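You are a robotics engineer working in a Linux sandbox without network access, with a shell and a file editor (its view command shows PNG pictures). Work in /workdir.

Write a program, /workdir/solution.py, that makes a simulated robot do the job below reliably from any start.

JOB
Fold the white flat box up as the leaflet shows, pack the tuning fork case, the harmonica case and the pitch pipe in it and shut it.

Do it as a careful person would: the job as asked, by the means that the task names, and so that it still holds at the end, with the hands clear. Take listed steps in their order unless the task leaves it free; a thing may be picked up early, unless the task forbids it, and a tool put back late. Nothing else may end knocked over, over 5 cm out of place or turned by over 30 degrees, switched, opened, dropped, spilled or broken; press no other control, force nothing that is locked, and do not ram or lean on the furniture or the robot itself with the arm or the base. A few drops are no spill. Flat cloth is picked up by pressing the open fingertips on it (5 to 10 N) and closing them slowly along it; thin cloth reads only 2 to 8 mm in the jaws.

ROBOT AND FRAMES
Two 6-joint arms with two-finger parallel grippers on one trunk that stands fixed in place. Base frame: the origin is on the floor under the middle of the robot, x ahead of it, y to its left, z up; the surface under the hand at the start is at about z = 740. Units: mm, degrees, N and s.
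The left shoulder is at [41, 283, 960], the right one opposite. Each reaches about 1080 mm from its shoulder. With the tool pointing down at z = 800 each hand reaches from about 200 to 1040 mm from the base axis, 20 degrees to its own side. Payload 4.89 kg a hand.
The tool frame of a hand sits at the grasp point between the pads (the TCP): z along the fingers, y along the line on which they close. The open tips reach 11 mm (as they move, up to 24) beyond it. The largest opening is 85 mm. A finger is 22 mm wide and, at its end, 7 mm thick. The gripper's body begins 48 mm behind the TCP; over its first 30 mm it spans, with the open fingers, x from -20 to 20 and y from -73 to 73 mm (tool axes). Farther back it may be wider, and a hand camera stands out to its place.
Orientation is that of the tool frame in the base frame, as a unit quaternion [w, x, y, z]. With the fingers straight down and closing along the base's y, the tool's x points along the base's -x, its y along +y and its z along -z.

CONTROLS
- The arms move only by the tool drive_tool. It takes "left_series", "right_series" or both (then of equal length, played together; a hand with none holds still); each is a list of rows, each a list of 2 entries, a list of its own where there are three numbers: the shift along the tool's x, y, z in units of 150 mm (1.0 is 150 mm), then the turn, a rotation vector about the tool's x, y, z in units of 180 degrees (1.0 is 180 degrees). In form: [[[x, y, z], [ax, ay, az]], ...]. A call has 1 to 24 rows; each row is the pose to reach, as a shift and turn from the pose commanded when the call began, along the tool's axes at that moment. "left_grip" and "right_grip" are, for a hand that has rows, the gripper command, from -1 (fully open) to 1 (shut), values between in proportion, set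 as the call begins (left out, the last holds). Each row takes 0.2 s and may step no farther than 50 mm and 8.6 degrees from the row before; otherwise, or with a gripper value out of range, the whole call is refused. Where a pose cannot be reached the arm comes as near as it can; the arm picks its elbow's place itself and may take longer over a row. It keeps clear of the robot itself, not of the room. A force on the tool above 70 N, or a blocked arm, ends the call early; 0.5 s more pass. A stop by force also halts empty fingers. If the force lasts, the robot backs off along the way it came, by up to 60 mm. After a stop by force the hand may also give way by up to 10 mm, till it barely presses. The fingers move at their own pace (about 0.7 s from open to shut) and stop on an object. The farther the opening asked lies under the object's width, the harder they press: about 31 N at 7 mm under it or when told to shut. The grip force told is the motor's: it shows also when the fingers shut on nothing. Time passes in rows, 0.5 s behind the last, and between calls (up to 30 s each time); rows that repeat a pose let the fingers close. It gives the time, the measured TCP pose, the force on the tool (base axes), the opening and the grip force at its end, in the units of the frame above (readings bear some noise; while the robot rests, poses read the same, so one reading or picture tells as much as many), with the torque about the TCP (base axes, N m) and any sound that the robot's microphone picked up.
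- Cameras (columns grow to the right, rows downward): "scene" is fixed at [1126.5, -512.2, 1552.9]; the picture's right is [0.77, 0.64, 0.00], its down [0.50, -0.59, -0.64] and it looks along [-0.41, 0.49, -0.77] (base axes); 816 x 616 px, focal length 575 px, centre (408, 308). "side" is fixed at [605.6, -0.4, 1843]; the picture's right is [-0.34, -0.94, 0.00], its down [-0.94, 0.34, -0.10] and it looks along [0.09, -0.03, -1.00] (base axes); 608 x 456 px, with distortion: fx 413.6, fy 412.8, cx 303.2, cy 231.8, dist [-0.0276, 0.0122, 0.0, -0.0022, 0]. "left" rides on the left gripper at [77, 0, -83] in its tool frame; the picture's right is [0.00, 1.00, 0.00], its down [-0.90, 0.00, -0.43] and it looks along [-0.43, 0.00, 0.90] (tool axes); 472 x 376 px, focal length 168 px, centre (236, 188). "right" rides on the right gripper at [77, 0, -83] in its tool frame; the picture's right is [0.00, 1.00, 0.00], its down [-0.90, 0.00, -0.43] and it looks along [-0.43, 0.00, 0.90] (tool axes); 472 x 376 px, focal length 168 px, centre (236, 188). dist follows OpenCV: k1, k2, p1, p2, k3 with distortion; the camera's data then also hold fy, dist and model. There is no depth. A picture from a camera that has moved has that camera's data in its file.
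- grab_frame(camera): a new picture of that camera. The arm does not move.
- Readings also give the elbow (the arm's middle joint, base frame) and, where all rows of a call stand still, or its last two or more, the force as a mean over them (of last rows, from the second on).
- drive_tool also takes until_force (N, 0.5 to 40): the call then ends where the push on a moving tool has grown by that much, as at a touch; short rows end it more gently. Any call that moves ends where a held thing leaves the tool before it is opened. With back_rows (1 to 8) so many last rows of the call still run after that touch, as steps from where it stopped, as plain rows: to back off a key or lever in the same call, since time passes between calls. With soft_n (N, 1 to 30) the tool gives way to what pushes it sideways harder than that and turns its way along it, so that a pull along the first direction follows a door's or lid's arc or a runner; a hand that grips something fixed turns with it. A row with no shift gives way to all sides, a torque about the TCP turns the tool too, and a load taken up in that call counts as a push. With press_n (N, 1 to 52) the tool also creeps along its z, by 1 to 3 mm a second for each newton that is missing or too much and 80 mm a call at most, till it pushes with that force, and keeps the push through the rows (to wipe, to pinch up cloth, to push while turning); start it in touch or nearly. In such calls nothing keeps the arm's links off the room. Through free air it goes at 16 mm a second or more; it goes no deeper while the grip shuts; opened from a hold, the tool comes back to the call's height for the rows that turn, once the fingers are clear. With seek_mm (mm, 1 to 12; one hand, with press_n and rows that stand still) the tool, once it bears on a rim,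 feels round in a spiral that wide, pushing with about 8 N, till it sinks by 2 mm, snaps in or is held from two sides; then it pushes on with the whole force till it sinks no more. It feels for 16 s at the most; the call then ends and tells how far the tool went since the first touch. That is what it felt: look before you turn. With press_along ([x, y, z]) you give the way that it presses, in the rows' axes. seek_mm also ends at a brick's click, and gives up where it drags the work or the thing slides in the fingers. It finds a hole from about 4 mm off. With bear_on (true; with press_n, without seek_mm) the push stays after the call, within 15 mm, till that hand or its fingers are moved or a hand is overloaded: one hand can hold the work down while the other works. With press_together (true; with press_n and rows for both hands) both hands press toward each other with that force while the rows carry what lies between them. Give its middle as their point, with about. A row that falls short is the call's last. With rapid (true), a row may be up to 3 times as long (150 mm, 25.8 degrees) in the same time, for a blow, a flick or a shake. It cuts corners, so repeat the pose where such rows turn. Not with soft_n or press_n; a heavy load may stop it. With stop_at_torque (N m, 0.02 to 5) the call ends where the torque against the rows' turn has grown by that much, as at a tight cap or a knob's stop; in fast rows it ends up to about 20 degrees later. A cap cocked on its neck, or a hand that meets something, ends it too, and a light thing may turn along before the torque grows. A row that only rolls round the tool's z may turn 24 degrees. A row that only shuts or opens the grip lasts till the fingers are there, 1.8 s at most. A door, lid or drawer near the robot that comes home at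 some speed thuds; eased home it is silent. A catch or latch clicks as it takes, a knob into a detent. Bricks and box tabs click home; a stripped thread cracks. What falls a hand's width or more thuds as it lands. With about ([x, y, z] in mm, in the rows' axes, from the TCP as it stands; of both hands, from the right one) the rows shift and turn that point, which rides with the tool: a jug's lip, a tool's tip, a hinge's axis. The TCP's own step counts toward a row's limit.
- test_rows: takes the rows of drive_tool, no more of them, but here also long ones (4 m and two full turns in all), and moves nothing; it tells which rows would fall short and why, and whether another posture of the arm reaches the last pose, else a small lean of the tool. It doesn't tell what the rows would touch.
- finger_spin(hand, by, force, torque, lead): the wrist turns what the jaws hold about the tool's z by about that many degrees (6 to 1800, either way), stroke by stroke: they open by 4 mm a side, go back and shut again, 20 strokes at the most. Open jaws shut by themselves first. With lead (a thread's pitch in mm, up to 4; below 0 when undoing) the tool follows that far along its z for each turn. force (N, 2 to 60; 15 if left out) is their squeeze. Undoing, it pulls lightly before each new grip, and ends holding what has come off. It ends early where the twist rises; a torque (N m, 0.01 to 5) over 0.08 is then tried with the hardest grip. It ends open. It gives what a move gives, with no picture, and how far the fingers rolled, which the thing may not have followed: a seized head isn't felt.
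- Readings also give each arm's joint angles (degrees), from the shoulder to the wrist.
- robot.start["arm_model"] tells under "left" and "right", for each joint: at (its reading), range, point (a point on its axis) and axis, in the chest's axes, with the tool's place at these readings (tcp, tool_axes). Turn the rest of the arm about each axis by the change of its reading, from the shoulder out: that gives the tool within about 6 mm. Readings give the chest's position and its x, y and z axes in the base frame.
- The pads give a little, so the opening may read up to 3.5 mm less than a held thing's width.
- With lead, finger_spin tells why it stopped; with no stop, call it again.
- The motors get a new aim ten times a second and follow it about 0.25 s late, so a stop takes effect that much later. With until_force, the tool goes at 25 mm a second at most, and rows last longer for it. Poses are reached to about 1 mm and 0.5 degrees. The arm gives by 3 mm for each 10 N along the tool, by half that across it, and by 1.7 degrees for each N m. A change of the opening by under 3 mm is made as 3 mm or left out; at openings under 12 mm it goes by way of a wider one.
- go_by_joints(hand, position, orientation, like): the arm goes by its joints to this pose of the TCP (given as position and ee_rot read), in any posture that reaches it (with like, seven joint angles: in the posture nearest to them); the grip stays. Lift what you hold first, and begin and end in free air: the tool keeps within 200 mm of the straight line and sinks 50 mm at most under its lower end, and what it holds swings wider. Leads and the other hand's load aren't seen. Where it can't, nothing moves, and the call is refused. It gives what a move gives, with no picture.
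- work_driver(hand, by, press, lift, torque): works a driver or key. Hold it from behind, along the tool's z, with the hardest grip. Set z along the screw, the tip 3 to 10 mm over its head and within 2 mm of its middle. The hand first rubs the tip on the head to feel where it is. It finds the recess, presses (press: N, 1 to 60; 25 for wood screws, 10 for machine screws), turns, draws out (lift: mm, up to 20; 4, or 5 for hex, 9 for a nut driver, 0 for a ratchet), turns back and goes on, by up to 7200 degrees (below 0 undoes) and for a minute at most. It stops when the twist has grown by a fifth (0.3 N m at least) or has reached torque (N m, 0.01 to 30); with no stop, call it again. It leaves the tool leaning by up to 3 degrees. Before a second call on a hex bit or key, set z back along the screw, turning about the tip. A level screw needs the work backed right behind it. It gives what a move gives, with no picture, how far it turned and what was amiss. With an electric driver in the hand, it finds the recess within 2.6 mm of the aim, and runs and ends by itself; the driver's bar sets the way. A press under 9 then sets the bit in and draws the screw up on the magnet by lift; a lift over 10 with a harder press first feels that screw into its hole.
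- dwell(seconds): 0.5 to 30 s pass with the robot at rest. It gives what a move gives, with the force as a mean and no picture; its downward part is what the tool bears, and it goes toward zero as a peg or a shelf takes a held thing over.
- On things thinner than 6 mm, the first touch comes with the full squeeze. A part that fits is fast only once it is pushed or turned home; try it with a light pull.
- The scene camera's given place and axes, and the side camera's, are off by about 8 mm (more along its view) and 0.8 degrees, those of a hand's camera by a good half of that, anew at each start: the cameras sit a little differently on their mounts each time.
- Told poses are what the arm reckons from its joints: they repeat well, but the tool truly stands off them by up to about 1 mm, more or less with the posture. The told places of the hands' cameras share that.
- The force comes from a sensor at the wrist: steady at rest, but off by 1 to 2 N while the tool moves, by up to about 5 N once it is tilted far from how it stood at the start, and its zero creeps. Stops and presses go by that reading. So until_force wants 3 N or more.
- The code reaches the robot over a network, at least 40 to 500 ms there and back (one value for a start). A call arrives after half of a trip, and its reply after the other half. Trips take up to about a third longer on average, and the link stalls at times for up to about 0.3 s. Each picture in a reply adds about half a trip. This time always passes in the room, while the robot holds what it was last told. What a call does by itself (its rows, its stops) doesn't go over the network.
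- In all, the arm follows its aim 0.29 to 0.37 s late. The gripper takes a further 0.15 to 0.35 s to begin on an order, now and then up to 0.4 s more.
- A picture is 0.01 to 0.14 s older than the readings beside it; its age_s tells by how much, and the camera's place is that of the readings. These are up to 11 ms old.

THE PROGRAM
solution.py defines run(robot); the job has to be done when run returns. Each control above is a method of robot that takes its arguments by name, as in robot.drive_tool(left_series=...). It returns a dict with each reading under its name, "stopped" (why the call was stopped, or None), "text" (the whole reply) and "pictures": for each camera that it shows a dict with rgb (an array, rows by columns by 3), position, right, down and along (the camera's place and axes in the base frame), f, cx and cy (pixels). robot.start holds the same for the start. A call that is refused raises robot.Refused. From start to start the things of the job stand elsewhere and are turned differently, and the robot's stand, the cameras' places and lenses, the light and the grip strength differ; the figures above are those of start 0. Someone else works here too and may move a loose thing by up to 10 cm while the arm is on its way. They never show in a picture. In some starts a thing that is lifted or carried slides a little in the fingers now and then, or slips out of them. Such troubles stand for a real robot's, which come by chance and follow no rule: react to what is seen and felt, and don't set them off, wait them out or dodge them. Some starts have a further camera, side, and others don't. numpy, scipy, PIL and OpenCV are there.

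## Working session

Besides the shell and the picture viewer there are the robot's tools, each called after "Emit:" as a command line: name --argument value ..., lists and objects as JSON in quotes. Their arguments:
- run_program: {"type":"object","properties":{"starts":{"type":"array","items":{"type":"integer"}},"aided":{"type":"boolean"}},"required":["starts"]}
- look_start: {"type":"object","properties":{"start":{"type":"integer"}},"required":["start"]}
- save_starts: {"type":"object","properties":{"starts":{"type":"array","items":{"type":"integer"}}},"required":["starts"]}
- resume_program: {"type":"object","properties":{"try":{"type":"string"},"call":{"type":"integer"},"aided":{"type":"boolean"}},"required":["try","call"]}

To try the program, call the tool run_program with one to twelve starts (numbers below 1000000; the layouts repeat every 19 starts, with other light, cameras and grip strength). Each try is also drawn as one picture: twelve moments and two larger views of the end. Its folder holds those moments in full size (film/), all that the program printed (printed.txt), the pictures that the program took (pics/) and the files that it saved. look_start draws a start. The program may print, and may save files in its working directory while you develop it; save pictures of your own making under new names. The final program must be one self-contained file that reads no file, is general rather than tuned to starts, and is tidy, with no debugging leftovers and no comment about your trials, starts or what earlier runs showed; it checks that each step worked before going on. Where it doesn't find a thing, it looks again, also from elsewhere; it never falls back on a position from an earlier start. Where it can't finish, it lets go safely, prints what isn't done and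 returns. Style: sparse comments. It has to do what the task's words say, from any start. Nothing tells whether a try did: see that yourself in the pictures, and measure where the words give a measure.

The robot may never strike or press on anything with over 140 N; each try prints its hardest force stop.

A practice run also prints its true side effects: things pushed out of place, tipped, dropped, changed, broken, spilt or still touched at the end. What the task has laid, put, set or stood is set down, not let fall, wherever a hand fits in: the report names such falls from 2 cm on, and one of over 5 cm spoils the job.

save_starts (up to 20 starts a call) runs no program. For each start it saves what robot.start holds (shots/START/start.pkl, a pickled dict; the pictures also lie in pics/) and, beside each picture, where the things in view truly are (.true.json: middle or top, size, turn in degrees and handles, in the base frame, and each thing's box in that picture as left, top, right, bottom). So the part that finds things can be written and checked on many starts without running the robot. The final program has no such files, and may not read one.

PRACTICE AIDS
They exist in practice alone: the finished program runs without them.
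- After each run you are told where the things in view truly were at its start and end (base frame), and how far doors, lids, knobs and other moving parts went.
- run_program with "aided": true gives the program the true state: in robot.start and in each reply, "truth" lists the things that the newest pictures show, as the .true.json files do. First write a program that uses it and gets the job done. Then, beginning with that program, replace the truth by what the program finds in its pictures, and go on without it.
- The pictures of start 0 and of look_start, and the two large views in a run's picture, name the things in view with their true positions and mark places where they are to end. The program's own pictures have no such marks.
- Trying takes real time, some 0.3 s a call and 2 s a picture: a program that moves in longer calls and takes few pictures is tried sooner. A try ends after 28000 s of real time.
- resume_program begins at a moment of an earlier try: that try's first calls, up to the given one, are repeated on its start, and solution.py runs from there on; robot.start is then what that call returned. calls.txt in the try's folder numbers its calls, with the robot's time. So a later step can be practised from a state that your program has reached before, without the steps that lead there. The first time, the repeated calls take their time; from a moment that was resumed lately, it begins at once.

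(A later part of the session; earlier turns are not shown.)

```bash
cd /workdir && sed -n 331,700p dev/p3.py
```

```text
    def things_stayed(self):
        views = self.look_wide()
        strays = [item for item in self.items if not item.shows_in(views)]
        for item in strays:
            self.locate(item)
            self.go_home()
        return not any(self.in_way(item.points(), [self.box]) for item in strays)

    def drag(self, route):
        """Slides the blank under two fingertips, set as far apart as the table and the reach allow."""
        arms, box, ways = self.arms, self.box, {}
        front = (-160, -105, -15) if ('front', 1) in self.parts else (-15,)
        for hand, spots, lean in ((self.front_hand, front, -12), (self.lid_hand, (300, 265, 230, 170), 12)):
            v = next((v for v in spots if box.at(0, v)[0] > self.edge + 20 and not self.awkward(box.at(0, v))),
                     spots[-1])
            ways[hand] = [tip_pose(frame.at(0, v, 6), frame.hand(lean=(-8, lean))) for frame in route]
        arms.move({hand: self.over(hand, way[0])[1:] for hand, way in ways.items()}, grip=dict.fromkeys(HANDS, 0))
        arms.move({hand: [arms.aim[hand]] * 6 for hand in HANDS}, press_n=12)
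        for hand, way in ways.items():
            start, z = way[0][0], arms.aim[hand][0][2]
            # The pads creep on the card, so the fingers go a little farther than the blank should.
            stretch = 1.12 + 5 / max(np.linalg.norm(way[-1][0] - start), 4)
            ways[hand] = [(vec(*(start + (p - start) * stretch)[:2], z), axes) for p, axes in way[1:]]
        arms.move(ways, step=8, press_n=12)
        arms.move({hand: [arms.shifted(hand, UP * 30)] for hand in HANDS}, step=15)
        self.box = route[-1]

    # Folding

    def fold(self, hand, hinge, inward, length, hold, push, top=178, radii=None, below=10):
        """Folds a flat panel about its hinge while the other hand holds the blank down.

        Gives how far the blank gave way, and whether the finger felt the panel both half way and at the top.
        """
        arms, box = self.arms, self.box
        holder = self.lid_hand if hand == self.front_hand else self.front_hand
        axes = box.hand((-1, 0) if inward[0] else (0, -inward[1]))
        hinge, inward = box.at(*hinge), box.dir(*inward)
        first, second = radii or (length, length)

        def outside(z):
            return tip_pose(hinge - inward * (length + 6) + UP * z, axes, 0, inward)

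        def arc(radius, angle):
            return inward * radius * (1 - cos(angle)) + UP * radius * sin(angle)

        def behind(angle):
            radius, drop = (length, below) if angle <= 90 else (length - below, 0)
            return tip_pose(hinge - inward * (radius * cos(angle) + HALF * sin(angle))
                            + UP * (HALF + radius * sin(angle) - HALF * cos(angle) - drop), axes, 0, inward)

        self.station({holder: self.holding(holder, *hold), hand: outside(4)}, {holder: 0, hand: 0})
        arms.bear(holder, 40)
        unloaded = arms.force(hand)
        arms.go(hand, arms.shifted(hand, -UP * 7), step=2, until_force=4)
        level = arms.aim[hand][0][2]

        # Friction on the panel's edge breaks the crease; a second, lower bite then lifts it.
        arms.go(hand, *[arms.shifted(hand, -UP * (1.5 + max(0, -inward[0]) * push * 0.15))] * 6,
                press_n=push, along=inward)
        gave = np.clip((arms.pose(hand)[0] - outside(0)[0]) @ inward - 6, -3, 8)
        origin = vec(*arms.aim[hand][0][:2], level)
        angles = 5, 10, 15, 20, 25, 30, 34, 38, 38, 32, 26, 21, 17
        arms.go(hand, *[(origin + arc(first, angle), axes) for angle in angles], press_n=push, along=inward)
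        hinge = hinge + inward * gave
        arms.go(hand, arms.shifted(hand, -inward * 8), outside(10), outside(3), step=10)
        arms.press(hand, 7, inward, rows=5)
        angles = np.linspace(np.degrees(np.arcsin(10 / second)), 50, int(second / 8) + 2)
        origin = arms.aim[hand][0] - arc(second, angles[0])
        arms.go(hand, *[(origin + arc(second, angle), axes) for angle in angles[1:]], press_n=8, along=inward)
        felt = [np.linalg.norm(arms.force(hand) - unloaded)]

        far = top > 150
        arms.go(hand, *map(behind, [*np.linspace(58, top, 13 if far else 6), top, top]), step=20)
        felt.append(np.linalg.norm(arms.force(hand) - unloaded))
        arms.go(hand, *map(behind, np.linspace(top, 65 if far else 40, 6)[1:]))
        return gave, min(felt) > 1.6

    def fold_panel(self, name, *panel, **options):
        for push in (18, 18, 22, 22, 22):
            folded = self.fold(*panel, push=push, **options)[1]
            self.relocate()
            if folded:
                return
        raise Failed(f'{name} does not come up')

    def fold_sides(self):
        for sign in (-1, 1):
            self.parts.remove(('side', sign))
            self.fold_panel('a side', self.front_hand, (sign * 96.5, -25), (-sign, 0), 48.2, (-sign * 45, 30, 25))

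    def fold_ear(self, end, sign):
        """Sweeps an ear inwards with one finger; a back ear is then pinched flat to its side, which is felt."""
        arms, box, opening = self.arms, self.box, 50
        hand, holder = (self.front_hand, self.lid_hand)[::-end]
        axes, hinge = box.hand((0, end)), box.at(sign * 96.5, end * 78.3, 22)

        def behind(angle):
            along, out = box.dir(-sign * sin(angle), end * cos(angle)), box.dir(sign * cos(angle), end * sin(angle))
            point = hinge + along * 38 + out * (HALF + 4.5 * abs(cos(angle)) + 11 * abs(sin(angle)))
            return tip_pose(point + box.dir(sign, 0) * (opening / 2 + 3.5), axes, opening)

        hold = self.holding(holder, 0, -end * 30, 22)
        if np.linalg.norm(arms.aim[holder][0] - hold[0]) > 25:
            self.station({holder: hold, hand: behind(-65)}, {holder: 0, hand: opening})
            arms.bear(holder, 20)
        else:
            arms.go(hand, *self.over(hand, behind(-65), 60), grip=opening)
        astride = tip_pose(hinge + box.dir(-sign * (2 if end > 0 else 16.5), -end * 35), axes, opening)
        arms.go(hand, *map(behind, np.linspace(-50, 118, 12)), astride)
        if end < 0:
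            arms.grip(hand, 36)
            arms.go(hand, *map(behind, (118, 95, 75)), (behind(75)[0] + UP * 42, axes), step=20, grip=opening)
            return True
        pinched = arms.grip(hand, 0)
        arms.grip(hand, 24)
        arms.go(hand, arms.shifted(hand, UP * 42), step=15)
        return pinched > 5

    def fold_ears(self):
        for end in (-1, 1):
            signs = [-1, 1]
            for _ in range(3):
                missed = [sign for sign in signs if not self.fold_ear(end, sign)]
                views = self.relocate()
                signs = missed if end > 0 else [sign for sign in signs if self.contrast(views, [('ear out', sign)])
                                                > self.contrast(views, [('ear in', sign)])]
                if not signs:
                    break
            else:
                raise Failed('an ear does not fold in')

    def fold_front(self):
        """Creases the front wall, then pinches the narrow strip above it and creases that."""
        arms, hand = self.arms, self.front_hand

        def pinch(wall, strip, back=0):
            box = self.box
            point = (box.at(0, -81.5, HALF) + box.dir(0, -cos(wall), sin(wall)) * 48.2
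                     + box.dir(0, -cos(wall + strip), sin(wall + strip)) * (2.5 + tip_reach(0) + back))
            return point, box.hand(lean=(0, wall + strip - 90))

        self.parts -= both('front')
        for _ in range(3):
            gave = self.fold(hand, (0, -81.5), (0, 1), 102.1, (0, 62, 38),
                             push=22, top=98, radii=(56, 82), below=20)[0]
            self.box = self.box.shifted(0, gave - 1)
            arms.go(hand, arms.shifted(hand, self.box.dir(0, -25, 35)), pinch(42, 10, 70), grip=46)
            arms.go(hand, pinch(42, 10), step=15)
            if arms.grip(hand, 0) > 1.5:
                break
            self.relocate()
        else:
            raise Failed('the front wall does not come up')
        arms.go(hand, pinch(41, 35), pinch(40, 65), pinch(36, 97), step=10)
        arms.go(hand, pinch(38, 70), pinch(40, 48), step=10)
        arms.grip(hand, 26)
        arms.go(hand, pinch(40, 48, 70))
        self.box = self.box.shifted(0, -1)

    def nudge(self, *places, **options):
        """Leads the outer corner of the front hand's shut fingertips through (v, z, lean) places."""
        poses = []
        for v, z, *lean in places:
            axes = self.box.hand((0, -1), (0, sum(lean)))
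            poses.append((self.box.at(0, v, z) - axes @ vec(11, 0, tip_reach(0)), axes))
        self.arms.go(self.front_hand, *poses, **options)
        return self.arms.force(self.front_hand) @ self.box.axes

    def roll_in(self):
        """Pushes the front wall upright and rolls the inner wall over it and down."""
        over = [(-84, 69), (-72, 57), (-68, 50), (-59, 50), (-52, 48)]
        self.nudge((-190, 110), (-180, 73), grip=0)
        self.nudge((-140, 73), (-107, 77), *over, step=7)
        for _ in range(5):
            self.nudge((-70, 58), (-84, 69), (-90, 71), step=7)
            self.nudge(*over, step=6)
            if self.nudge((-49, 41), step=6)[2] < 14 and self.nudge((-51, 31, 3), step=6)[2] < 18:
                return
        raise Failed('the inner wall jams')

    def latch(self):
        """Draws the inner wall against the front wall and presses it down till its tabs click."""
        arms, hand = self.arms, self.front_hand
        self.nudge((-52, 18, 6), (-54, 5.5, 6), step=6)
        arms.bear(self.lid_hand, 52)
        self.nudge((-62, 5, 6), (-68, 5, 6), (-74, 5.5, 6), (-79, 6, 6), step=3)
        for v in (-82, -85, -88, -91):
            if self.nudge((v, 6, 6), step=1.5)[1] > 28 or arms.clicks > 1:
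                break
        self.nudge((-66, 8, 6), (-62, 62), step=15)
        self.nudge((-84, 62), (-84, 55))
        for force in (23, 34, 45):
            arms.press(hand, force)
            standing = arms.pose(hand)[0][2] > TABLE + 65
            if arms.clicks > 1 or not standing:
                break
        self.nudge((-84, 85))
        return standing

    def lock_front(self):
        arms, holder = self.arms, self.lid_hand
        arms.clicks = 0
        for clicks in (2, 2, 1):
            self.roll_in()
            if self.latch() and arms.clicks >= clicks:
                self.parts |= both('rim', 'back wall')
                self.relocate()
                return
            self.relocate()
            arms.go(holder, *self.over(holder, self.holding(holder, 0, 62, 38)), grip=0)
            arms.bear(holder, 40)
        raise Failed('the tabs do not click home')

    def fold_lid_edges(self):
        for _ in range(3):
            if self.box.at(-132, 225)[0] < self.edge - 8:
                break
            self.drag(self.route_to(self.box.o[1]))
            self.relocate()
        for sign in (-1, 1):
            self.parts.remove(('wing', sign))
            self.fold_panel('a wing', self.lid_hand, (sign * 92, 225), (-sign, 0), 40, (-sign * 40, 170, 20))
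        self.parts -= both('flap')
        self.fold_panel('the flap', self.lid_hand, (0, 282.6), (0, -1), 39.4, (0, 150, 20), top=115)
        self.parts |= both('raised flap')

    # Shutting

    def lid_point(self, back, lid, along, out=0.0):
        """A point along the lid and out from its outer face, for the angles of the back wall and the lid."""
        box, angle = self.box, back + lid
        return (box.at(0, 81.5 + 48.1 * cos(back), HALF + 48.1 * sin(back))
                + box.dir(0, cos(angle), sin(angle)) * along + box.dir(0, sin(angle), -cos(angle)) * out)

    def on_wall(self):
        return tip_pose(self.box.at(0, -78.1, 18), self.box.hand(), 10)

    def on_lid(self, lid, along):
        """One open finger on the lid, which leaves the other one behind the back wall."""
        box = self.box
        axes = box.hand(lean=(0, 25))
        front = -np.sign(axes[:, 1] @ box.dir(0, 1))
        return corner_pose(self.lid_point(90, lid, along, HALF), axes, box.dir(0, cos(lid), sin(lid)), OPEN,
                           (front * 42.5, front * 49.5))

    def before_box(self, v, z, lean=25):
        return corner_pose(self.box.at(0, v, z), self.box.hand(lean=(0, -lean)), self.box.dir(0, -1))

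    def raise_back(self):
        """Holds the front wall and lifts the lid by its flap, which creases the back wall."""
        arms, holder, hand = self.arms, self.front_hand, self.lid_hand

        def on_flap(back, flap, out=0):
            axes = self.box.hand(lean=(0, 90 - back - flap))
            return self.lid_point(back, 0, 153) - axes[:, 2] * (tip_reach(3) + 21 + out), axes

        for _ in range(3):
            self.station({holder: self.on_wall(), hand: on_flap(0, 57, 35)}, {holder: 30, hand: 42})
            arms.go(hand, on_flap(0, 57), step=15)
            arms.move({h: [arms.aim[h]] for h in HANDS}, grip=dict.fromkeys(HANDS, 0))
            if arms.width(holder) > 6 and arms.width(hand) > 1.5:
                break
            arms.move({h: [arms.aim[h]] for h in HANDS}, grip=dict.fromkeys(HANDS, 30))
            self.relocate()
        else:
            raise Failed('the flap or the front wall was missed')
        arms.go(hand, *[on_flap(back, 57 - back * 0.42) for back in np.linspace(0, 72, 12)[1:]])
        lifted = arms.width(hand) > 1.5
        arms.go(hand, on_flap(60, 42), on_flap(48, 55), on_flap(38, 66))
        arms.grip(hand, 30)
        arms.go(hand, on_flap(38, 66, 45))
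        if not lifted:
            raise Failed('the flap slipped from the fingers')

    def swing_lid_up(self):
        """Gets under the raised lid and pushes it upright."""
        arms, box, hand = self.arms, self.box, self.lid_hand

        def under(v, z, lean=36):
            return corner_pose(box.at(0, v, z), box.hand((0, 1), (0, lean)), box.dir(0, 1), sides=(0,))

        arms.go(hand, under(320, 170, 20), under(310, 19), grip=0)
        arms.go(hand, *[under(81.5 + 180 * cos(angle), 180 * sin(angle)) for angle in range(6, 55, 8)], step=20)
        start, end = arms.aim[hand][1], box.hand(lean=(0, 25))
        spin, way = Rotation.from_matrix(start.T @ end).as_rotvec(), []
        for t in np.linspace(0, 1, 7)[1:]:
            axes, angle = start @ Rotation.from_rotvec(spin * t).as_matrix(), 54 + 14 * t
            way.append((box.at(0, 90.5 + 178 * cos(angle), 178 * sin(angle) - 4) - axes[:, 2] * tip_reach(0), axes))
        arms.go(hand, *way, step=20)
        arms.go(hand, arms.shifted(hand, end[:, 2] * 20), grip=OPEN, step=4)

    def lower_lid(self):
        arms, holder, hand = self.arms, self.front_hand, self.lid_hand
        arms.go(hand, self.on_lid(2, 110), self.on_lid(10, 98), self.on_lid(18, 88), step=15)
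        arms.grip(holder, 26)
        arms.go(holder, arms.shifted(holder, UP * 45), arms.shifted(holder, self.box.dir(0, -70, 45)))
        arms.go(holder, *[self.before_box(v, z, 60) for v, z in ((-110, 60), (-95, 38), (-84, 38))], grip=0)
        arms.go(hand, *[self.on_lid(lid, max(78, 95.2 - lid * 0.4)) for lid in range(24, 73, 6)], step=10)
        arms.go(holder, self.before_box(-130, 45, 55), self.before_box(-130, 110, 35))

    def tuck_flap(self):
        """Pushes the flap behind the front wall as the lid comes down; a flap on top of the wall is felt."""
        arms, pusher, hand, at = self.arms, self.front_hand, self.lid_hand, self.before_box
        unloaded = arms.force(hand)[2]
        for extra in (0, 2, 4):
            arms.go(pusher, at(-105, 100), at(-92, 88))
            arms.go(pusher, at(-80, 79), at(-70, 73), at(-61.5 + extra, 70), step=5)
            arms.move({hand: [self.on_lid(75, 77.2), self.on_lid(79, 76)],
                       pusher: [at(-62.5 + extra, 66), at(-64 + extra, 62)]}, step=3)
            arms.go(pusher, at(-84, 64), at(-90, 95), step=10)
            if arms.force(hand)[2] - unloaded < 6:
                return True
            arms.go(hand, self.on_lid(70, 78), step=5)
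        return False

    def press_lid(self):
        arms, hand, at = self.arms, self.front_hand, self.before_box
        arms.go(hand, at(-48, 95), at(-48, 86))
        arms.go(hand, at(-48, 44), step=3, until_force=14)
        arms.press(hand, 25)
        down = arms.pose(hand)[0][2] < at(-48, 58)[0][2]
        arms.go(hand, at(-48, 100), step=10)
        return down

    def leave_lid(self):
        arms, hand, box = self.arms, self.lid_hand, self.box
        arms.go(self.front_hand, self.before_box(-150, 130))
        arms.go(hand, arms.shifted(hand, box.dir(0, 8, 10)), arms.shifted(hand, box.dir(0, 15, 70)), step=10)
        arms.go(hand, arms.shifted(hand, box.dir(0, 80, 130)))

    def return_to_lid(self):
        """Takes hold again after the lid has sprung open."""
        arms, holder, hand = self.arms, self.front_hand, self.lid_hand
        position, axes = self.on_lid(2, 110)
        behind, above = (position + self.box.dir(0, 90), axes), (self.on_wall()[0] + UP * 45, self.on_wall()[1])
        arms.move({holder: self.over(holder, above, 150), hand: self.over(hand, behind, 230)},
                  grip={holder: 30, hand: OPEN})
        if not arms.go(holder, self.on_wall(), step=5, until_force=8):
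            raise Failed('the front wall was missed')
        arms.grip(holder, 0)

    def shut(self):
        self.swing_lid_up()
        for attempt in range(3):
            if attempt:
                self.return_to_lid()
            self.lower_lid()
            down = self.tuck_flap() and self.press_lid()
            self.leave_lid()
            self.arms.robot.dwell(seconds=3)
            views = self.look_at_box(v=0, height=260)
            if not any(item.shows_in(views) for item in self.items if not item.round):
                if not down or self.contrast(views, both('shut'), span=5, percentile=20) < 0.1:
                    raise Failed('the lid is ajar')
                self.go_home()
                return
        raise Failed('the lid springs open')


def run(robot):
    job = Job(robot)
    steps = job.steps()
    for index, (_, step) in enumerate(steps):
        try:
            step()
        except (Failed, robot.Refused) as trouble:
            print(f'Stopped: {trouble}. Not done:', ', '.join(name for name, _ in steps[index:]))
            job.let_go()
```

Emit:
run_program --starts '[500,501,502,503,504,505,506,507,508,509,510,511]' --aided false

```text
start 500: the program ran to its end; ended at 519 s after 301 calls; force stops 0; side effects: none; picture: runs/040_start500/film.png
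truly, at the start (base frame, mm): white flat box middle [642.0, 105.0, 741.0], turned 4.0 degrees; tuning fork case middle [675.0, 518.0, 750.0], turned -69.0 degrees; white flat box inside top [642.0, 107.0, 743.0], turned 4.0 degrees; harmonica case middle [618.0, -307.0, 752.0], turned -158.0 degrees; pitch pipe middle [906.0, -155.0, 749.0], turned -155.0 degrees; white flat box right lid wing middle [738.0, 321.0, 741.0], turned to 0.0 degrees (shut 90.0, open 0.0); white flat box lid middle [628.0, 311.0, 741.0], turned to 0.0 degrees (shut 90.0, open 0.0); white flat box lid flap middle [622.0, 407.0, 741.0], turned to 0.0 degrees (shut 90.0, open 0.0); white flat box right back ear middle [755.0, 218.0, 741.0], turned to 0.0 degrees (shut 90.0, open 0.0); white flat box back wall middle [635.0, 211.0, 741.0], turned to -0.0 degrees (shut 90.0, open 0.0); white flat box left lid wing middle [518.0, 307.0, 741.0], turned to 0.0 degrees (shut 90.0, open 0.0); white flat box left front ear middle [529.0, -10.0, 741.0], turned to -0.0 degrees (shut 90.0, open 0.0); white flat box inner wall middle [652.0, -54.0, 741.0], turned to 0.0 degrees (shut 90.0, open 0.0); white flat box wall top middle [651.0, -28.0, 741.0], turned to -0.0 degrees (shut 90.0, open 0.0); white flat box front wall middle [649.0, 0.0, 741.0], turned to -0.0 degrees (shut 90.0, open 0.0); white flat box left back ear middle [515.0, 202.0, 741.0], turned to 0.0 degrees (shut 90.0, open 0.0)
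truly, at the end (base frame, mm): white flat box middle [561.0, -13.0, 741.0], turned 0.0 degrees; tuning fork case middle [547.0, 39.0, 753.0], turned 0.0 degrees; white flat box inside top [561.0, -12.0, 743.0], turned 0.0 degrees; harmonica case middle [528.0, -39.0, 755.0], turned 179.0 degrees; pitch pipe middle [616.0, -12.0, 752.0], turned 180.0 degrees; white flat box wall top middle [560.0, -92.0, 790.0], turned to 87.9 degrees (shut 90.0, open 0.0); white flat box front wall middle [560.0, -95.0, 766.0], turned to 89.4 degrees (shut 90.0, open 0.0); white flat box right front ear middle [628.0, -92.0, 766.0], turned to 89.6 degrees (shut 90.0, open 0.0); white flat box inner wall middle [560.0, -88.0, 766.0], turned to 91.2 degrees (shut 90.0, open 0.0); white flat box lid flap middle [560.0, -83.0, 763.0], turned to 84.7 degrees (shut 90.0, open 0.0); white flat box left front ear middle [493.0, -91.0, 766.0], turned to 89.6 degrees (shut 90.0, open 0.0); white flat box back wall middle [561.0, 69.0, 766.0], turned to 87.5 degrees (shut 90.0, open 0.0); white flat box right back ear middle [631.0, 65.0, 766.0], turned to 89.5 degrees (shut 90.0, open 0.0); white flat box left back ear middle [492.0, 66.0, 766.0], turned to 89.4 degrees (shut 90.0, open 0.0); white flat box lid middle [561.0, -6.0, 786.0], turned to 94.9 degrees (shut 90.0, open 0.0); white flat box right side middle [658.0, -14.0, 766.0], turned to 89.7 degrees (shut 90.0, open 0.0)
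truly, parts that move: white flat box right lid wing turns from 90 (shut) to 0 (open) degrees: 0 at the start, 0 to 172 on the way, 89.3 at the end; white flat box lid turns from 90 (shut) to 0 (open) degrees: 0 at the start, -0.9 to 95 on the way, 94.9 at the end; white flat box lid flap turns from 90 (shut) to 0 (open) degrees: 0 at the start, 0 to 113.5 on the way, 84.7 at the end; white flat box right back ear turns from 90 (shut) to 0 (open) degrees: 0 at the start, -73.6 to 172 on the way, 89.5 at the end; white flat box back wall turns from 90 (shut) to 0 (open) degrees: -0 at the start, -0.1 to 90.6 on the way, 87.5 at the end; white flat box left lid wing turns from 90 (shut) to 0 (open) degrees: 0 at the start, 0 to 172 on the way, 88.8 at the end; white flat box left front ear turns from 90 (shut) to 0 (open) degrees: -0 at the start, -78.9 to 145.3 on the way, 89.6 at the end; white flat box inner wall turns from 90 (shut) to 0 (open) degrees: 0 at the start, -0.4 to 109.1 on the way, 91.2 at the end
The box is folded, packed and shut.

start 501: the program ran to its end; ended at 494 s after 281 calls; force stops 0; side effects: none; picture: runs/040_start501/film.png
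truly, at the start (base frame, mm): white flat box middle [736.0, -9.0, 741.0], turned -14.0 degrees; tuning fork case middle [824.0, 396.0, 750.0], turned 172.0 degrees; white flat box inside top [736.0, -7.0, 743.0], turned -14.0 degrees; harmonica case middle [831.0, -275.0, 752.0], turned 70.0 degrees; pitch pipe middle [659.0, -227.0, 749.0], turned -35.0 degrees; white flat box left lid wing middle [678.0, 220.0, 741.0], turned to 0.0 degrees (shut 90.0, open 0.0); white flat box left back ear middle [644.0, 122.0, 741.0], turned to 0.0 degrees (shut 90.0, open 0.0); white flat box lid middle [784.0, 191.0, 741.0], turned to 0.0 degrees (shut 90.0, open 0.0); white flat box left side middle [618.0, 19.0, 741.0], turned to 0.0 degrees (shut 90.0, open 0.0); white flat box lid flap middle [807.0, 285.0, 741.0], turned to 0.0 degrees (shut 90.0, open 0.0); white flat box back wall middle [761.0, 94.0, 741.0], turned to -0.0 degrees (shut 90.0, open 0.0); white flat box inner wall middle [698.0, -165.0, 741.0], turned to 0.0 degrees (shut 90.0, open 0.0); white flat box wall top middle [704.0, -138.0, 741.0], turned to -0.0 degrees (shut 90.0, open 0.0); white flat box right front ear middle [827.0, -142.0, 741.0], turned to -0.0 degrees (shut 90.0, open 0.0); white flat box front wall middle [711.0, -112.0, 741.0], turned to -0.0 degrees (shut 90.0, open 0.0); white flat box right lid wing middle [893.0, 168.0, 741.0], turned to 0.0 degrees (shut 90.0, open 0.0)
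truly, at the end (base frame, mm): white flat box middle [652.0, -12.0, 741.0], turned -1.0 degrees; tuning fork case middle [639.0, 40.0, 753.0], turned 179.0 degrees; white flat box inside top [652.0, -11.0, 743.0], turned -1.0 degrees; harmonica case middle [619.0, -38.0, 755.0], turned -1.0 degrees; pitch pipe middle [706.0, -12.0, 752.0], turned -60.0 degrees; white flat box wall top middle [650.0, -91.0, 790.0], turned to 86.8 degrees (shut 90.0, open 0.0); white flat box front wall middle [650.0, -94.0, 766.0], turned to 89.4 degrees (shut 90.0, open 0.0); white flat box left front ear middle [583.0, -90.0, 766.0], turned to 89.6 degrees (shut 90.0, open 0.0); white flat box inner wall middle [650.0, -87.0, 766.0], turned to 92.3 degrees (shut 90.0, open 0.0); white flat box lid flap middle [650.0, -83.0, 763.0], turned to 84.7 degrees (shut 90.0, open 0.0); white flat box left back ear middle [584.0, 67.0, 766.0], turned to 89.4 degrees (shut 90.0, open 0.0); white flat box right front ear middle [718.0, -92.0, 766.0], turned to 89.6 degrees (shut 90.0, open 0.0); white flat box back wall middle [653.0, 70.0, 766.0], turned to 87.5 degrees (shut 90.0, open 0.0); white flat box right back ear middle [723.0, 65.0, 766.0], turned to 89.6 degrees (shut 90.0, open 0.0); white flat box lid middle [652.0, -5.0, 786.0], turned to 94.9 degrees (shut 90.0, open 0.0); white flat box left side middle [555.0, -11.0, 766.0], turned to 89.7 degrees (shut 90.0, open 0.0)
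truly, parts that move: white flat box left lid wing turns from 90 (shut) to 0 (open) degrees: 0 at the start, -0.1 to 172 on the way, 88.8 at the end; white flat box left back ear turns from 90 (shut) to 0 (open) degrees: 0 at the start, -78.9 to 172 on the way, 89.4 at the end; white flat box lid turns from 90 (shut) to 0 (open) degrees: 0 at the start, -0.7 to 95 on the way, 94.9 at the end; white flat box left side turns from 90 (shut) to 0 (open) degrees: 0 at the start, -1.5 to 161.3 on the way, 89.7 at the end; white flat box lid flap turns from 90 (shut) to 0 (open) degrees: 0 at the start, 0 to 114 on the way, 84.7 at the end; white flat box back wall turns from 90 (shut) to 0 (open) degrees: -0 at the start, -0.1 to 90.6 on the way, 87.5 at the end; white flat box inner wall turns from 90 (shut) to 0 (open) degrees: 0 at the start, 0 to 108.7 on the way, 92.3 at the end; white flat box wall top turns from 90 (shut) to 0 (open) degrees: -0 at the start, -0.1 to 98.6 on the way, 86.8 at the end
The box is folded, packed and shut.

start 502: the program ran to its end; ended at 567 s after 283 calls; force stops 0; side effects: none; picture: runs/040_start502/film.png
truly, at the start (base frame, mm): white flat box middle [752.0, 59.0, 741.0], turned 50.0 degrees; tuning fork case middle [702.0, 476.0, 750.0], turned -24.0 degrees; white flat box inside top [751.0, 60.0, 743.0], turned 50.0 degrees; harmonica case middle [621.0, -311.0, 752.0], turned 69.0 degrees; pitch pipe middle [931.0, -316.0, 749.0], turned 90.0 degrees; white flat box lid middle [594.0, 191.0, 741.0], turned to -0.0 degrees (shut 90.0, open 0.0); white flat box right lid wing middle [662.0, 278.0, 741.0], turned to 0.0 degrees (shut 90.0, open 0.0); white flat box back wall middle [671.0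, 127.0, 741.0], turned to -0.0 degrees (shut 90.0, open 0.0); white flat box right back ear middle [749.0, 219.0, 741.0], turned to 0.0 degrees (shut 90.0, open 0.0); white flat box lid flap middle [520.0, 253.0, 741.0], turned to 0.0 degrees (shut 90.0, open 0.0); white flat box left lid wing middle [521.0, 109.0, 741.0], turned to 0.0 degrees (shut 90.0, open 0.0); white flat box right side middle [829.0, 152.0, 741.0], turned to 0.0 degrees (shut 90.0, open 0.0); white flat box left back ear middle [594.0, 34.0, 741.0], turned to 0.0 degrees (shut 90.0, open 0.0); white flat box left side middle [675.0, -33.0, 741.0], turned to 0.0 degrees (shut 90.0, open 0.0); white flat box front wall middle [833.0, -9.0, 741.0], turned to -0.0 degrees (shut 90.0, open 0.0); white flat box right front ear middle [912.0, 83.0, 741.0], turned to -0.0 degrees (shut 90.0, open 0.0)
truly, at the end (base frame, mm): white flat box middle [657.0, -21.0, 741.0], turned -1.0 degrees; tuning fork case middle [645.0, 31.0, 753.0], turned -1.0 degrees; white flat box inside top [657.0, -19.0, 743.0], turned -1.0 degrees; harmonica case middle [626.0, -47.0, 755.0], turned -1.0 degrees; pitch pipe middle [711.0, -21.0, 752.0], turned 64.0 degrees; white flat box wall top middle [655.0, -100.0, 790.0], turned to 88.1 degrees (shut 90.0, open 0.0); white flat box left front ear middle [588.0, -98.0, 765.0], turned to 89.6 degrees (shut 90.0, open 0.0); white flat box front wall middle [655.0, -103.0, 766.0], turned to 89.4 degrees (shut 90.0, open 0.0); white flat box inner wall middle [655.0, -96.0, 766.0], turned to 91.0 degrees (shut 90.0, open 0.0); white flat box lid flap middle [655.0, -91.0, 763.0], turned to 84.8 degrees (shut 90.0, open 0.0); white flat box right front ear middle [722.0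, -101.0, 766.0], turned to 89.6 degrees (shut 90.0, open 0.0); white flat box left back ear middle [589.0, 59.0, 765.0], turned to 89.4 degrees (shut 90.0, open 0.0); white flat box back wall middle [658.0, 62.0, 766.0], turned to 87.5 degrees (shut 90.0, open 0.0); white flat box right back ear middle [728.0, 56.0, 766.0], turned to 89.5 degrees (shut 90.0, open 0.0); white flat box lid middle [657.0, -14.0, 786.0], turned to 94.9 degrees (shut 90.0, open 0.0); white flat box left side middle [560.0, -19.0, 766.0], turned to 90.1 degrees (shut 90.0, open 0.0)
truly, parts that move: white flat box lid turns from 90 (shut) to 0 (open) degrees: -0 at the start, -0.8 to 95 on the way, 94.9 at the end; white flat box right lid wing turns from 90 (shut) to 0 (open) degrees: 0 at the start, 0 to 172 on the way, 90.1 at the end; white flat box back wall turns from 90 (shut) to 0 (open) degrees: -0 at the start, -0.1 to 90.6 on the way, 87.5 at the end; white flat box right back ear turns from 90 (shut) to 0 (open) degrees: 0 at the start, -64.6 to 172 on the way, 89.5 at the end; white flat box lid flap turns from 90 (shut) to 0 (open) degrees: 0 at the start, 0 to 113.3 on the way, 84.8 at the end; white flat box left lid wing turns from 90 (shut) to 0 (open) degrees: 0 at the start, 0 to 172 on the way, 90.3 at the end; white flat box right side turns from 90 (shut) to 0 (open) degrees: 0 at the start, 0 to 157.9 on the way, 89.7 at the end; white flat box left back ear turns from 90 (shut) to 0 (open) degrees: 0 at the start, -78.9 to 172 on the way, 89.4 at the end
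The box is folded, packed and shut.

start 503: the program ran to its end; ended at 590 s after 291 calls; force stops 0; side effects: none; picture: runs/040_start503/film.png
truly, at the start (base frame, mm): white flat box middle [789.0, 48.0, 741.0], turned 13.0 degrees; tuning fork case middle [644.0, 455.0, 750.0], turned -6.0 degrees; white flat box inside top [789.0, 49.0, 743.0], turned 13.0 degrees; harmonica case middle [750.0, -268.0, 752.0], turned -18.0 degrees; pitch pipe middle [562.0, -186.0, 749.0], turned 150.0 degrees; white flat box left lid wing middle [634.0, 226.0, 741.0], turned to 0.0 degrees (shut 90.0, open 0.0); white flat box lid middle [742.0, 249.0, 741.0], turned to 0.0 degrees (shut 90.0, open 0.0); white flat box lid flap middle [720.0, 342.0, 741.0], turned to 0.0 degrees (shut 90.0, open 0.0); white flat box left back ear middle [648.0, 123.0, 741.0], turned to 0.0 degrees (shut 90.0, open 0.0); white flat box back wall middle [765.0, 151.0, 741.0], turned to -0.0 degrees (shut 90.0, open 0.0); white flat box right lid wing middle [849.0, 277.0, 741.0], turned to 0.0 degrees (shut 90.0, open 0.0); white flat box left side middle [672.0, 20.0, 741.0], turned to 0.0 degrees (shut 90.0, open 0.0); white flat box right back ear middle [883.0, 178.0, 741.0], turned to 0.0 degrees (shut 90.0, open 0.0); white flat box left front ear middle [697.0, -84.0, 741.0], turned to -0.0 degrees (shut 90.0, open 0.0); white flat box inner wall middle [826.0, -108.0, 741.0], turned to 0.0 degrees (shut 90.0, open 0.0); white flat box right side middle [907.0, 75.0, 741.0], turned to 0.0 degrees (shut 90.0, open 0.0)
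truly, at the end (base frame, mm): white flat box middle [605.0, -16.0, 741.0], turned 0.0 degrees; tuning fork case middle [591.0, 36.0, 753.0], turned 0.0 degrees; white flat box inside top [605.0, -14.0, 743.0], turned 0.0 degrees; harmonica case middle [572.0, -42.0, 755.0], turned 0.0 degrees; pitch pipe middle [660.0, -14.0, 752.0], turned 123.0 degrees; white flat box wall top middle [605.0, -94.0, 790.0], turned to 87.9 degrees (shut 90.0, open 0.0); white flat box front wall middle [605.0, -98.0, 766.0], turned to 89.4 degrees (shut 90.0, open 0.0); white flat box inner wall middle [605.0, -91.0, 766.0], turned to 91.3 degrees (shut 90.0, open 0.0); white flat box left front ear middle [538.0, -95.0, 766.0], turned to 89.6 degrees (shut 90.0, open 0.0); white flat box lid flap middle [605.0, -86.0, 763.0], turned to 84.7 degrees (shut 90.0, open 0.0); white flat box right front ear middle [673.0, -94.0, 766.0], turned to 89.6 degrees (shut 90.0, open 0.0); white flat box back wall middle [604.0, 67.0, 766.0], turned to 87.5 degrees (shut 90.0, open 0.0); white flat box left back ear middle [535.0, 62.0, 766.0], turned to 89.4 degrees (shut 90.0, open 0.0); white flat box right back ear middle [674.0, 63.0, 766.0], turned to 89.4 degrees (shut 90.0, open 0.0); white flat box lid middle [605.0, -9.0, 786.0], turned to 94.9 degrees (shut 90.0, open 0.0); white flat box left side middle [508.0, -16.0, 766.0], turned to 89.8 degrees (shut 90.0, open 0.0)
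truly, parts that move: white flat box left lid wing turns from 90 (shut) to 0 (open) degrees: 0 at the start, -0.1 to 172 on the way, 90.1 at the end; white flat box lid turns from 90 (shut) to 0 (open) degrees: 0 at the start, -0.7 to 95 on the way, 94.9 at the end; white flat box lid flap turns from 90 (shut) to 0 (open) degrees: 0 at the start, 0 to 111.2 on the way, 84.7 at the end; white flat box left back ear turns from 90 (shut) to 0 (open) degrees: 0 at the start, -78.7 to 172 on the way, 89.4 at the end; white flat box back wall turns from 90 (shut) to 0 (open) degrees: -0 at the start, -0.1 to 90.6 on the way, 87.5 at the end; white flat box right lid wing turns from 90 (shut) to 0 (open) degrees: 0 at the start, 0 to 172 on the way, 90.4 at the end; white flat box left side turns from 90 (shut) to 0 (open) degrees: 0 at the start, -1.6 to 161.2 on the way, 89.8 at the end; white flat box right back ear turns from 90 (shut) to 0 (open) degrees: 0 at the start, -72.7 to 172 on the way, 89.4 at the end
The box is folded, packed and shut.

start 504: the program ran to its end; ended at 550 s after 304 calls; force stops 0; side effects: none; picture: runs/040_start504/film.png
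truly, at the start (base frame, mm): white flat box middle [649.0, -17.0, 741.0], turned -15.0 degrees; tuning fork case middle [699.0, 382.0, 750.0], turned 119.0 degrees; white flat box inside top [649.0, -15.0, 743.0], turned -15.0 degrees; harmonica case middle [569.0, -386.0, 752.0], turned -131.0 degrees; pitch pipe middle [712.0, -326.0, 749.0], turned 158.0 degrees; white flat box left back ear middle [560.0, 116.0, 741.0], turned to 0.0 degrees (shut 90.0, open 0.0); white flat box left lid wing middle [597.0, 214.0, 741.0], turned to 0.0 degrees (shut 90.0, open 0.0); white flat box left side middle [532.0, 15.0, 741.0], turned to 0.0 degrees (shut 90.0, open 0.0); white flat box back wall middle [676.0, 85.0, 741.0], turned to -0.0 degrees (shut 90.0, open 0.0); white flat box lid middle [703.0, 182.0, 741.0], turned to 0.0 degrees (shut 90.0, open 0.0); white flat box lid flap middle [728.0, 275.0, 741.0], turned to 0.0 degrees (shut 90.0, open 0.0); white flat box left front ear middle [504.0, -89.0, 741.0], turned to -0.0 degrees (shut 90.0, open 0.0); white flat box inner wall middle [607.0, -171.0, 741.0], turned to 0.0 degrees (shut 90.0, open 0.0); white flat box wall top middle [614.0, -145.0, 741.0], turned to -0.0 degrees (shut 90.0, open 0.0); white flat box right back ear middle [792.0, 53.0, 741.0], turned to 0.0 degrees (shut 90.0, open 0.0); white flat box right lid wing middle [810.0, 156.0, 741.0], turned to 0.0 degrees (shut 90.0, open 0.0)
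truly, at the end (base frame, mm): white flat box middle [553.0, -21.0, 741.0], turned -1.0 degrees; tuning fork case middle [540.0, 30.0, 753.0], turned 179.0 degrees; white flat box inside top [553.0, -19.0, 743.0], turned -1.0 degrees; harmonica case middle [522.0, -47.0, 755.0], turned 178.0 degrees; pitch pipe middle [608.0, -22.0, 752.0], turned 132.0 degrees; white flat box wall top middle [551.0, -99.0, 790.0], turned to 88.2 degrees (shut 90.0, open 0.0); white flat box right front ear middle [619.0, -101.0, 766.0], turned to 89.6 degrees (shut 90.0, open 0.0); white flat box front wall middle [551.0, -103.0, 766.0], turned to 89.4 degrees (shut 90.0, open 0.0); white flat box inner wall middle [551.0, -96.0, 766.0], turned to 90.9 degrees (shut 90.0, open 0.0); white flat box lid flap middle [551.0, -91.0, 763.0], turned to 84.7 degrees (shut 90.0, open 0.0); white flat box left front ear middle [484.0, -98.0, 765.0], turned to 89.6 degrees (shut 90.0, open 0.0); white flat box back wall middle [555.0, 62.0, 766.0], turned to 87.5 degrees (shut 90.0, open 0.0); white flat box right back ear middle [625.0, 56.0, 765.0], turned to 89.4 degrees (shut 90.0, open 0.0); white flat box left back ear middle [486.0, 59.0, 765.0], turned to 89.4 degrees (shut 90.0, open 0.0); white flat box lid middle [553.0, -14.0, 786.0], turned to 94.9 degrees (shut 90.0, open 0.0); white flat box right side middle [650.0, -23.0, 766.0], turned to 90.0 degrees (shut 90.0, open 0.0)
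truly, parts that move: white flat box left back ear turns from 90 (shut) to 0 (open) degrees: 0 at the start, -78.9 to 172 on the way, 89.4 at the end; white flat box left lid wing turns from 90 (shut) to 0 (open) degrees: 0 at the start, -0.1 to 172 on the way, 89.1 at the end; white flat box left side turns from 90 (shut) to 0 (open) degrees: 0 at the start, -1.3 to 161.5 on the way, 90.3 at the end; white flat box back wall turns from 90 (shut) to 0 (open) degrees: -0 at the start, -0.1 to 90.6 on the way, 87.5 at the end; white flat box lid turns from 90 (shut) to 0 (open) degrees: 0 at the start, -0.8 to 95 on the way, 94.9 at the end; white flat box lid flap turns from 90 (shut) to 0 (open) degrees: 0 at the start, 0 to 112.7 on the way, 84.7 at the end; white flat box left front ear turns from 90 (shut) to 0 (open) degrees: -0 at the start, -78.9 to 144.9 on the way, 89.6 at the end; white flat box inner wall turns from 90 (shut) to 0 (open) degrees: 0 at the start, -3.7 to 108.4 on the way, 90.9 at the end
The box is folded, packed and shut.

start 505: the program ran to its end; ended at 512 s after 293 calls; force stops 0; side effects: none; picture: runs/040_start505/film.png
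truly, at the start (base frame, mm): white flat box middle [626.0, -86.0, 741.0], turned 6.0 degrees; tuning fork case middle [589.0, 314.0, 750.0], turned -156.0 degrees; white flat box inside top [625.0, -84.0, 743.0], turned 6.0 degrees; harmonica case middle [631.0, -410.0, 752.0], turned -2.0 degrees; pitch pipe middle [814.0, -390.0, 749.0], turned -133.0 degrees; white flat box lid middle [602.0, 119.0, 741.0], turned to 0.0 degrees (shut 90.0, open 0.0); white flat box back wall middle [614.0, 19.0, 741.0], turned to -0.0 degrees (shut 90.0, open 0.0); white flat box left lid wing middle [492.0, 109.0, 741.0], turned to 0.0 degrees (shut 90.0, open 0.0); white flat box left back ear middle [494.0, 5.0, 741.0], turned to 0.0 degrees (shut 90.0, open 0.0); white flat box inner wall middle [644.0, -245.0, 741.0], turned to 0.0 degrees (shut 90.0, open 0.0); white flat box lid flap middle [591.0, 214.0, 741.0], turned to 0.0 degrees (shut 90.0, open 0.0); white flat box wall top middle [641.0, -218.0, 741.0], turned to -0.0 degrees (shut 90.0, open 0.0); white flat box right lid wing middle [712.0, 134.0, 741.0], turned to 0.0 degrees (shut 90.0, open 0.0); white flat box left side middle [506.0, -100.0, 741.0], turned to 0.0 degrees (shut 90.0, open 0.0); white flat box right back ear middle [733.0, 32.0, 741.0], turned to 0.0 degrees (shut 90.0, open 0.0); white flat box left front ear middle [518.0, -206.0, 741.0], turned to -0.0 degrees (shut 90.0, open 0.0)
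truly, at the end (base frame, mm): white flat box middle [557.0, -81.0, 741.0], turned 1.0 degrees; tuning fork case middle [544.0, -28.0, 753.0], turned -180.0 degrees; white flat box inside top [557.0, -79.0, 743.0], turned 1.0 degrees; harmonica case middle [525.0, -107.0, 755.0], turned 0.0 degrees; pitch pipe middle [611.0, -79.0, 752.0], turned -157.0 degrees; white flat box wall top middle [558.0, -159.0, 790.0], turned to 87.5 degrees (shut 90.0, open 0.0); white flat box front wall middle [558.0, -163.0, 766.0], turned to 89.4 degrees (shut 90.0, open 0.0); white flat box right front ear middle [625.0, -159.0, 765.0], turned to 89.6 degrees (shut 90.0, open 0.0); white flat box inner wall middle [558.0, -156.0, 766.0], turned to 91.7 degrees (shut 90.0, open 0.0); white flat box lid flap middle [558.0, -151.0, 763.0], turned to 84.7 degrees (shut 90.0, open 0.0); white flat box left front ear middle [491.0, -160.0, 765.0], turned to 89.6 degrees (shut 90.0, open 0.0); white flat box lid middle [557.0, -74.0, 786.0], turned to 94.9 degrees (shut 90.0, open 0.0); white flat box right side middle [654.0, -80.0, 766.0], turned to 90.1 degrees (shut 90.0, open 0.0); white flat box right lid wing middle [649.0, -75.0, 768.0], turned to 89.2 degrees (shut 90.0, open 0.0); white flat box left side middle [461.0, -82.0, 766.0], turned to 90.3 degrees (shut 90.0, open 0.0); white flat box left lid wing middle [465.0, -77.0, 768.0], turned to 89.4 degrees (shut 90.0, open 0.0)
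truly, parts that move: white flat box lid turns from 90 (shut) to 0 (open) degrees: 0 at the start, -1 to 95 on the way, 94.9 at the end; white flat box back wall turns from 90 (shut) to 0 (open) degrees: -0 at the start, -0.1 to 90.6 on the way, 87.5 at the end; white flat box left lid wing turns from 90 (shut) to 0 (open) degrees: 0 at the start, -0.1 to 172 on the way, 89.4 at the end; white flat box left back ear turns from 90 (shut) to 0 (open) degrees: 0 at the start, -78.9 to 172 on the way, 89.4 at the end; white flat box inner wall turns from 90 (shut) to 0 (open) degrees: 0 at the start, -3.2 to 108.2 on the way, 91.7 at the end; white flat box lid flap turns from 90 (shut) to 0 (open) degrees: 0 at the start, 0 to 113.5 on the way, 84.7 at the end; white flat box wall top turns from 90 (shut) to 0 (open) degrees: -0 at the start, -0.1 to 98.7 on the way, 87.5 at the end; white flat box right lid wing turns from 90 (shut) to 0 (open) degrees: 0 at the start, 0 to 172 on the way, 89.2 at the end
The box is folded, packed and shut.

start 506: the program ran to its end; ended at 522 s after 292 calls; force stops 0; side effects: none; picture: runs/040_start506/film.png
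truly, at the start (base frame, mm): white flat box middle [651.0, 56.0, 741.0], turned 158.0 degrees; tuning fork case middle [744.0, 345.0, 750.0], turned -178.0 degrees; white flat box inside top [651.0, 54.0, 743.0], turned 158.0 degrees; harmonica case middle [672.0, -348.0, 752.0], turned -60.0 degrees; pitch pipe middle [783.0, -339.0, 749.0], turned -75.0 degrees; white flat box right front ear middle [581.0, 201.0, 741.0], turned to -0.0 degrees (shut 90.0, open 0.0); white flat box wall top middle [702.0, 179.0, 741.0], turned to -0.0 degrees (shut 90.0, open 0.0); white flat box inner wall middle [712.0, 204.0, 741.0], turned to -0.0 degrees (shut 90.0, open 0.0); white flat box front wall middle [691.0, 154.0, 741.0], turned to -0.0 degrees (shut 90.0, open 0.0); white flat box right side middle [540.0, 102.0, 741.0], turned to 0.0 degrees (shut 90.0, open 0.0); white flat box left front ear middle [804.0, 109.0, 741.0], turned to -0.0 degrees (shut 90.0, open 0.0); white flat box right back ear middle [500.0, 4.0, 741.0], turned to 0.0 degrees (shut 90.0, open 0.0); white flat box lid flap middle [536.0, -224.0, 741.0], turned to 0.0 degrees (shut 90.0, open 0.0); white flat box left lid wing middle [674.0, -180.0, 741.0], turned to 0.0 degrees (shut 90.0, open 0.0); white flat box left side middle [763.0, 10.0, 741.0], turned to 0.0 degrees (shut 90.0, open 0.0); white flat box back wall middle [611.0, -42.0, 741.0], turned to -0.0 degrees (shut 90.0, open 0.0)
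truly, at the end (base frame, mm): white flat box middle [612.0, 75.0, 741.0], turned -180.0 degrees; tuning fork case middle [599.0, 23.0, 753.0], turned -179.0 degrees; white flat box inside top [612.0, 73.0, 743.0], turned -180.0 degrees; harmonica case middle [580.0, 101.0, 755.0], turned 0.0 degrees; pitch pipe middle [665.0, 74.0, 752.0], turned -54.0 degrees; white flat box wall top middle [611.0, 153.0, 790.0], turned to 88.5 degrees (shut 90.0, open 0.0); white flat box front wall middle [611.0, 157.0, 766.0], turned to 89.4 degrees (shut 90.0, open 0.0); white flat box inner wall middle [611.0, 149.0, 766.0], turned to 90.6 degrees (shut 90.0, open 0.0); white flat box right front ear middle [544.0, 153.0, 765.0], turned to 89.6 degrees (shut 90.0, open 0.0); white flat box lid flap middle [611.0, 145.0, 763.0], turned to 84.7 degrees (shut 90.0, open 0.0); white flat box left front ear middle [678.0, 154.0, 765.0], turned to 89.6 degrees (shut 90.0, open 0.0); white flat box lid middle [612.0, 68.0, 786.0], turned to 94.9 degrees (shut 90.0, open 0.0); white flat box right side middle [515.0, 74.0, 766.0], turned to 90.4 degrees (shut 90.0, open 0.0); white flat box right lid wing middle [520.0, 69.0, 768.0], turned to 89.6 degrees (shut 90.0, open 0.0); white flat box left side middle [708.0, 76.0, 766.0], turned to 90.2 degrees (shut 90.0, open 0.0); white flat box left lid wing middle [704.0, 71.0, 768.0], turned to 90.0 degrees (shut 90.0, open 0.0)
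truly, parts that move: white flat box right front ear turns from 90 (shut) to 0 (open) degrees: -0 at the start, -78.6 to 145.3 on the way, 89.6 at the end; white flat box wall top turns from 90 (shut) to 0 (open) degrees: -0 at the start, -0.1 to 98.8 on the way, 88.5 at the end; white flat box inner wall turns from 90 (shut) to 0 (open) degrees: -0 at the start, -0.6 to 107.6 on the way, 90.6 at the end; white flat box front wall turns from 90 (shut) to 0 (open) degrees: -0 at the start, -0 to 91 on the way, 89.4 at the end; white flat box right side turns from 90 (shut) to 0 (open) degrees: 0 at the start, -1.1 to 161.2 on the way, 90.4 at the end; white flat box left front ear turns from 90 (shut) to 0 (open) degrees: -0 at the start, -75.7 to 147.4 on the way, 89.6 at the end; white flat box right back ear turns from 90 (shut) to 0 (open) degrees: 0 at the start, -78.6 to 172 on the way, 89.4 at the end; white flat box lid flap turns from 90 (shut) to 0 (open) degrees: 0 at the start, 0 to 112.7 on the way, 84.7 at the end
The box is folded, packed and shut.

start 507: the program ran to its end; ended at 505 s after 279 calls; force stops 0; side effects: none; picture: runs/040_start507/film.png
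truly, at the start (base frame, mm): white flat box middle [755.0, -45.0, 741.0], turned 8.0 degrees; tuning fork case middle [769.0, 392.0, 750.0], turned -100.0 degrees; white flat box inside top [755.0, -43.0, 743.0], turned 8.0 degrees; harmonica case middle [716.0, -313.0, 752.0], turned -62.0 degrees; pitch pipe middle [832.0, -331.0, 749.0], turned -161.0 degrees; white flat box left lid wing middle [616.0, 146.0, 741.0], turned to 0.0 degrees (shut 90.0, open 0.0); white flat box left back ear middle [621.0, 42.0, 741.0], turned to 0.0 degrees (shut 90.0, open 0.0); white flat box lid middle [726.0, 159.0, 741.0], turned to 0.0 degrees (shut 90.0, open 0.0); white flat box inner wall middle [778.0, -204.0, 741.0], turned to 0.0 degrees (shut 90.0, open 0.0); white flat box back wall middle [740.0, 60.0, 741.0], turned to -0.0 degrees (shut 90.0, open 0.0); white flat box lid flap middle [712.0, 254.0, 741.0], turned to 0.0 degrees (shut 90.0, open 0.0); white flat box left side middle [636.0, -62.0, 741.0], turned to 0.0 degrees (shut 90.0, open 0.0); white flat box wall top middle [774.0, -177.0, 741.0], turned to -0.0 degrees (shut 90.0, open 0.0); white flat box left front ear middle [651.0, -169.0, 741.0], turned to -0.0 degrees (shut 90.0, open 0.0); white flat box front wall middle [770.0, -150.0, 741.0], turned to -0.0 degrees (shut 90.0, open 0.0); white flat box right lid wing middle [834.0, 178.0, 741.0], turned to 0.0 degrees (shut 90.0, open 0.0)
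truly, at the end (base frame, mm): white flat box middle [606.0, -31.0, 741.0], turned 1.0 degrees; tuning fork case middle [592.0, 19.0, 753.0], turned -179.0 degrees; white flat box inside top [606.0, -30.0, 743.0], turned 1.0 degrees; harmonica case middle [574.0, -59.0, 755.0], turned 1.0 degrees; pitch pipe middle [659.0, -30.0, 752.0], turned 175.0 degrees; white flat box wall top middle [607.0, -110.0, 790.0], turned to 88.7 degrees (shut 90.0, open 0.0); white flat box front wall middle [607.0, -113.0, 766.0], turned to 89.4 degrees (shut 90.0, open 0.0); white flat box inner wall middle [607.0, -106.0, 766.0], turned to 90.5 degrees (shut 90.0, open 0.0); white flat box left front ear middle [539.0, -111.0, 765.0], turned to 89.6 degrees (shut 90.0, open 0.0); white flat box lid flap middle [607.0, -101.0, 763.0], turned to 84.7 degrees (shut 90.0, open 0.0); white flat box right front ear middle [674.0, -109.0, 766.0], turned to 89.6 degrees (shut 90.0, open 0.0); white flat box back wall middle [604.0, 51.0, 766.0], turned to 87.5 degrees (shut 90.0, open 0.0); white flat box left back ear middle [535.0, 46.0, 765.0], turned to 89.4 degrees (shut 90.0, open 0.0); white flat box right back ear middle [674.0, 48.0, 766.0], turned to 89.4 degrees (shut 90.0, open 0.0); white flat box lid middle [605.0, -24.0, 786.0], turned to 94.9 degrees (shut 90.0, open 0.0); white flat box left side middle [509.0, -33.0, 766.0], turned to 90.2 degrees (shut 90.0, open 0.0)
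truly, parts that move: white flat box left lid wing turns from 90 (shut) to 0 (open) degrees: 0 at the start, -0.1 to 172 on the way, 89.4 at the end; white flat box left back ear turns from 90 (shut) to 0 (open) degrees: 0 at the start, -78.9 to 172 on the way, 89.4 at the end; white flat box lid turns from 90 (shut) to 0 (open) degrees: 0 at the start, -0.8 to 95 on the way, 94.9 at the end; white flat box inner wall turns from 90 (shut) to 0 (open) degrees: 0 at the start, -0.7 to 108.2 on the way, 90.5 at the end; white flat box back wall turns from 90 (shut) to 0 (open) degrees: -0 at the start, -0.1 to 90.6 on the way, 87.5 at the end; white flat box lid flap turns from 90 (shut) to 0 (open) degrees: 0 at the start, 0 to 113.1 on the way, 84.7 at the end; white flat box left side turns from 90 (shut) to 0 (open) degrees: 0 at the start, -0.7 to 161.6 on the way, 90.2 at the end; white flat box wall top turns from 90 (shut) to 0 (open) degrees: -0 at the start, -0.1 to 98.7 on the way, 88.7 at the end
The box is folded, packed and shut.

start 508: the program ran to its end; ended at 526 s after 296 calls; force stops 0; side effects: none; picture: runs/040_start508/film.png
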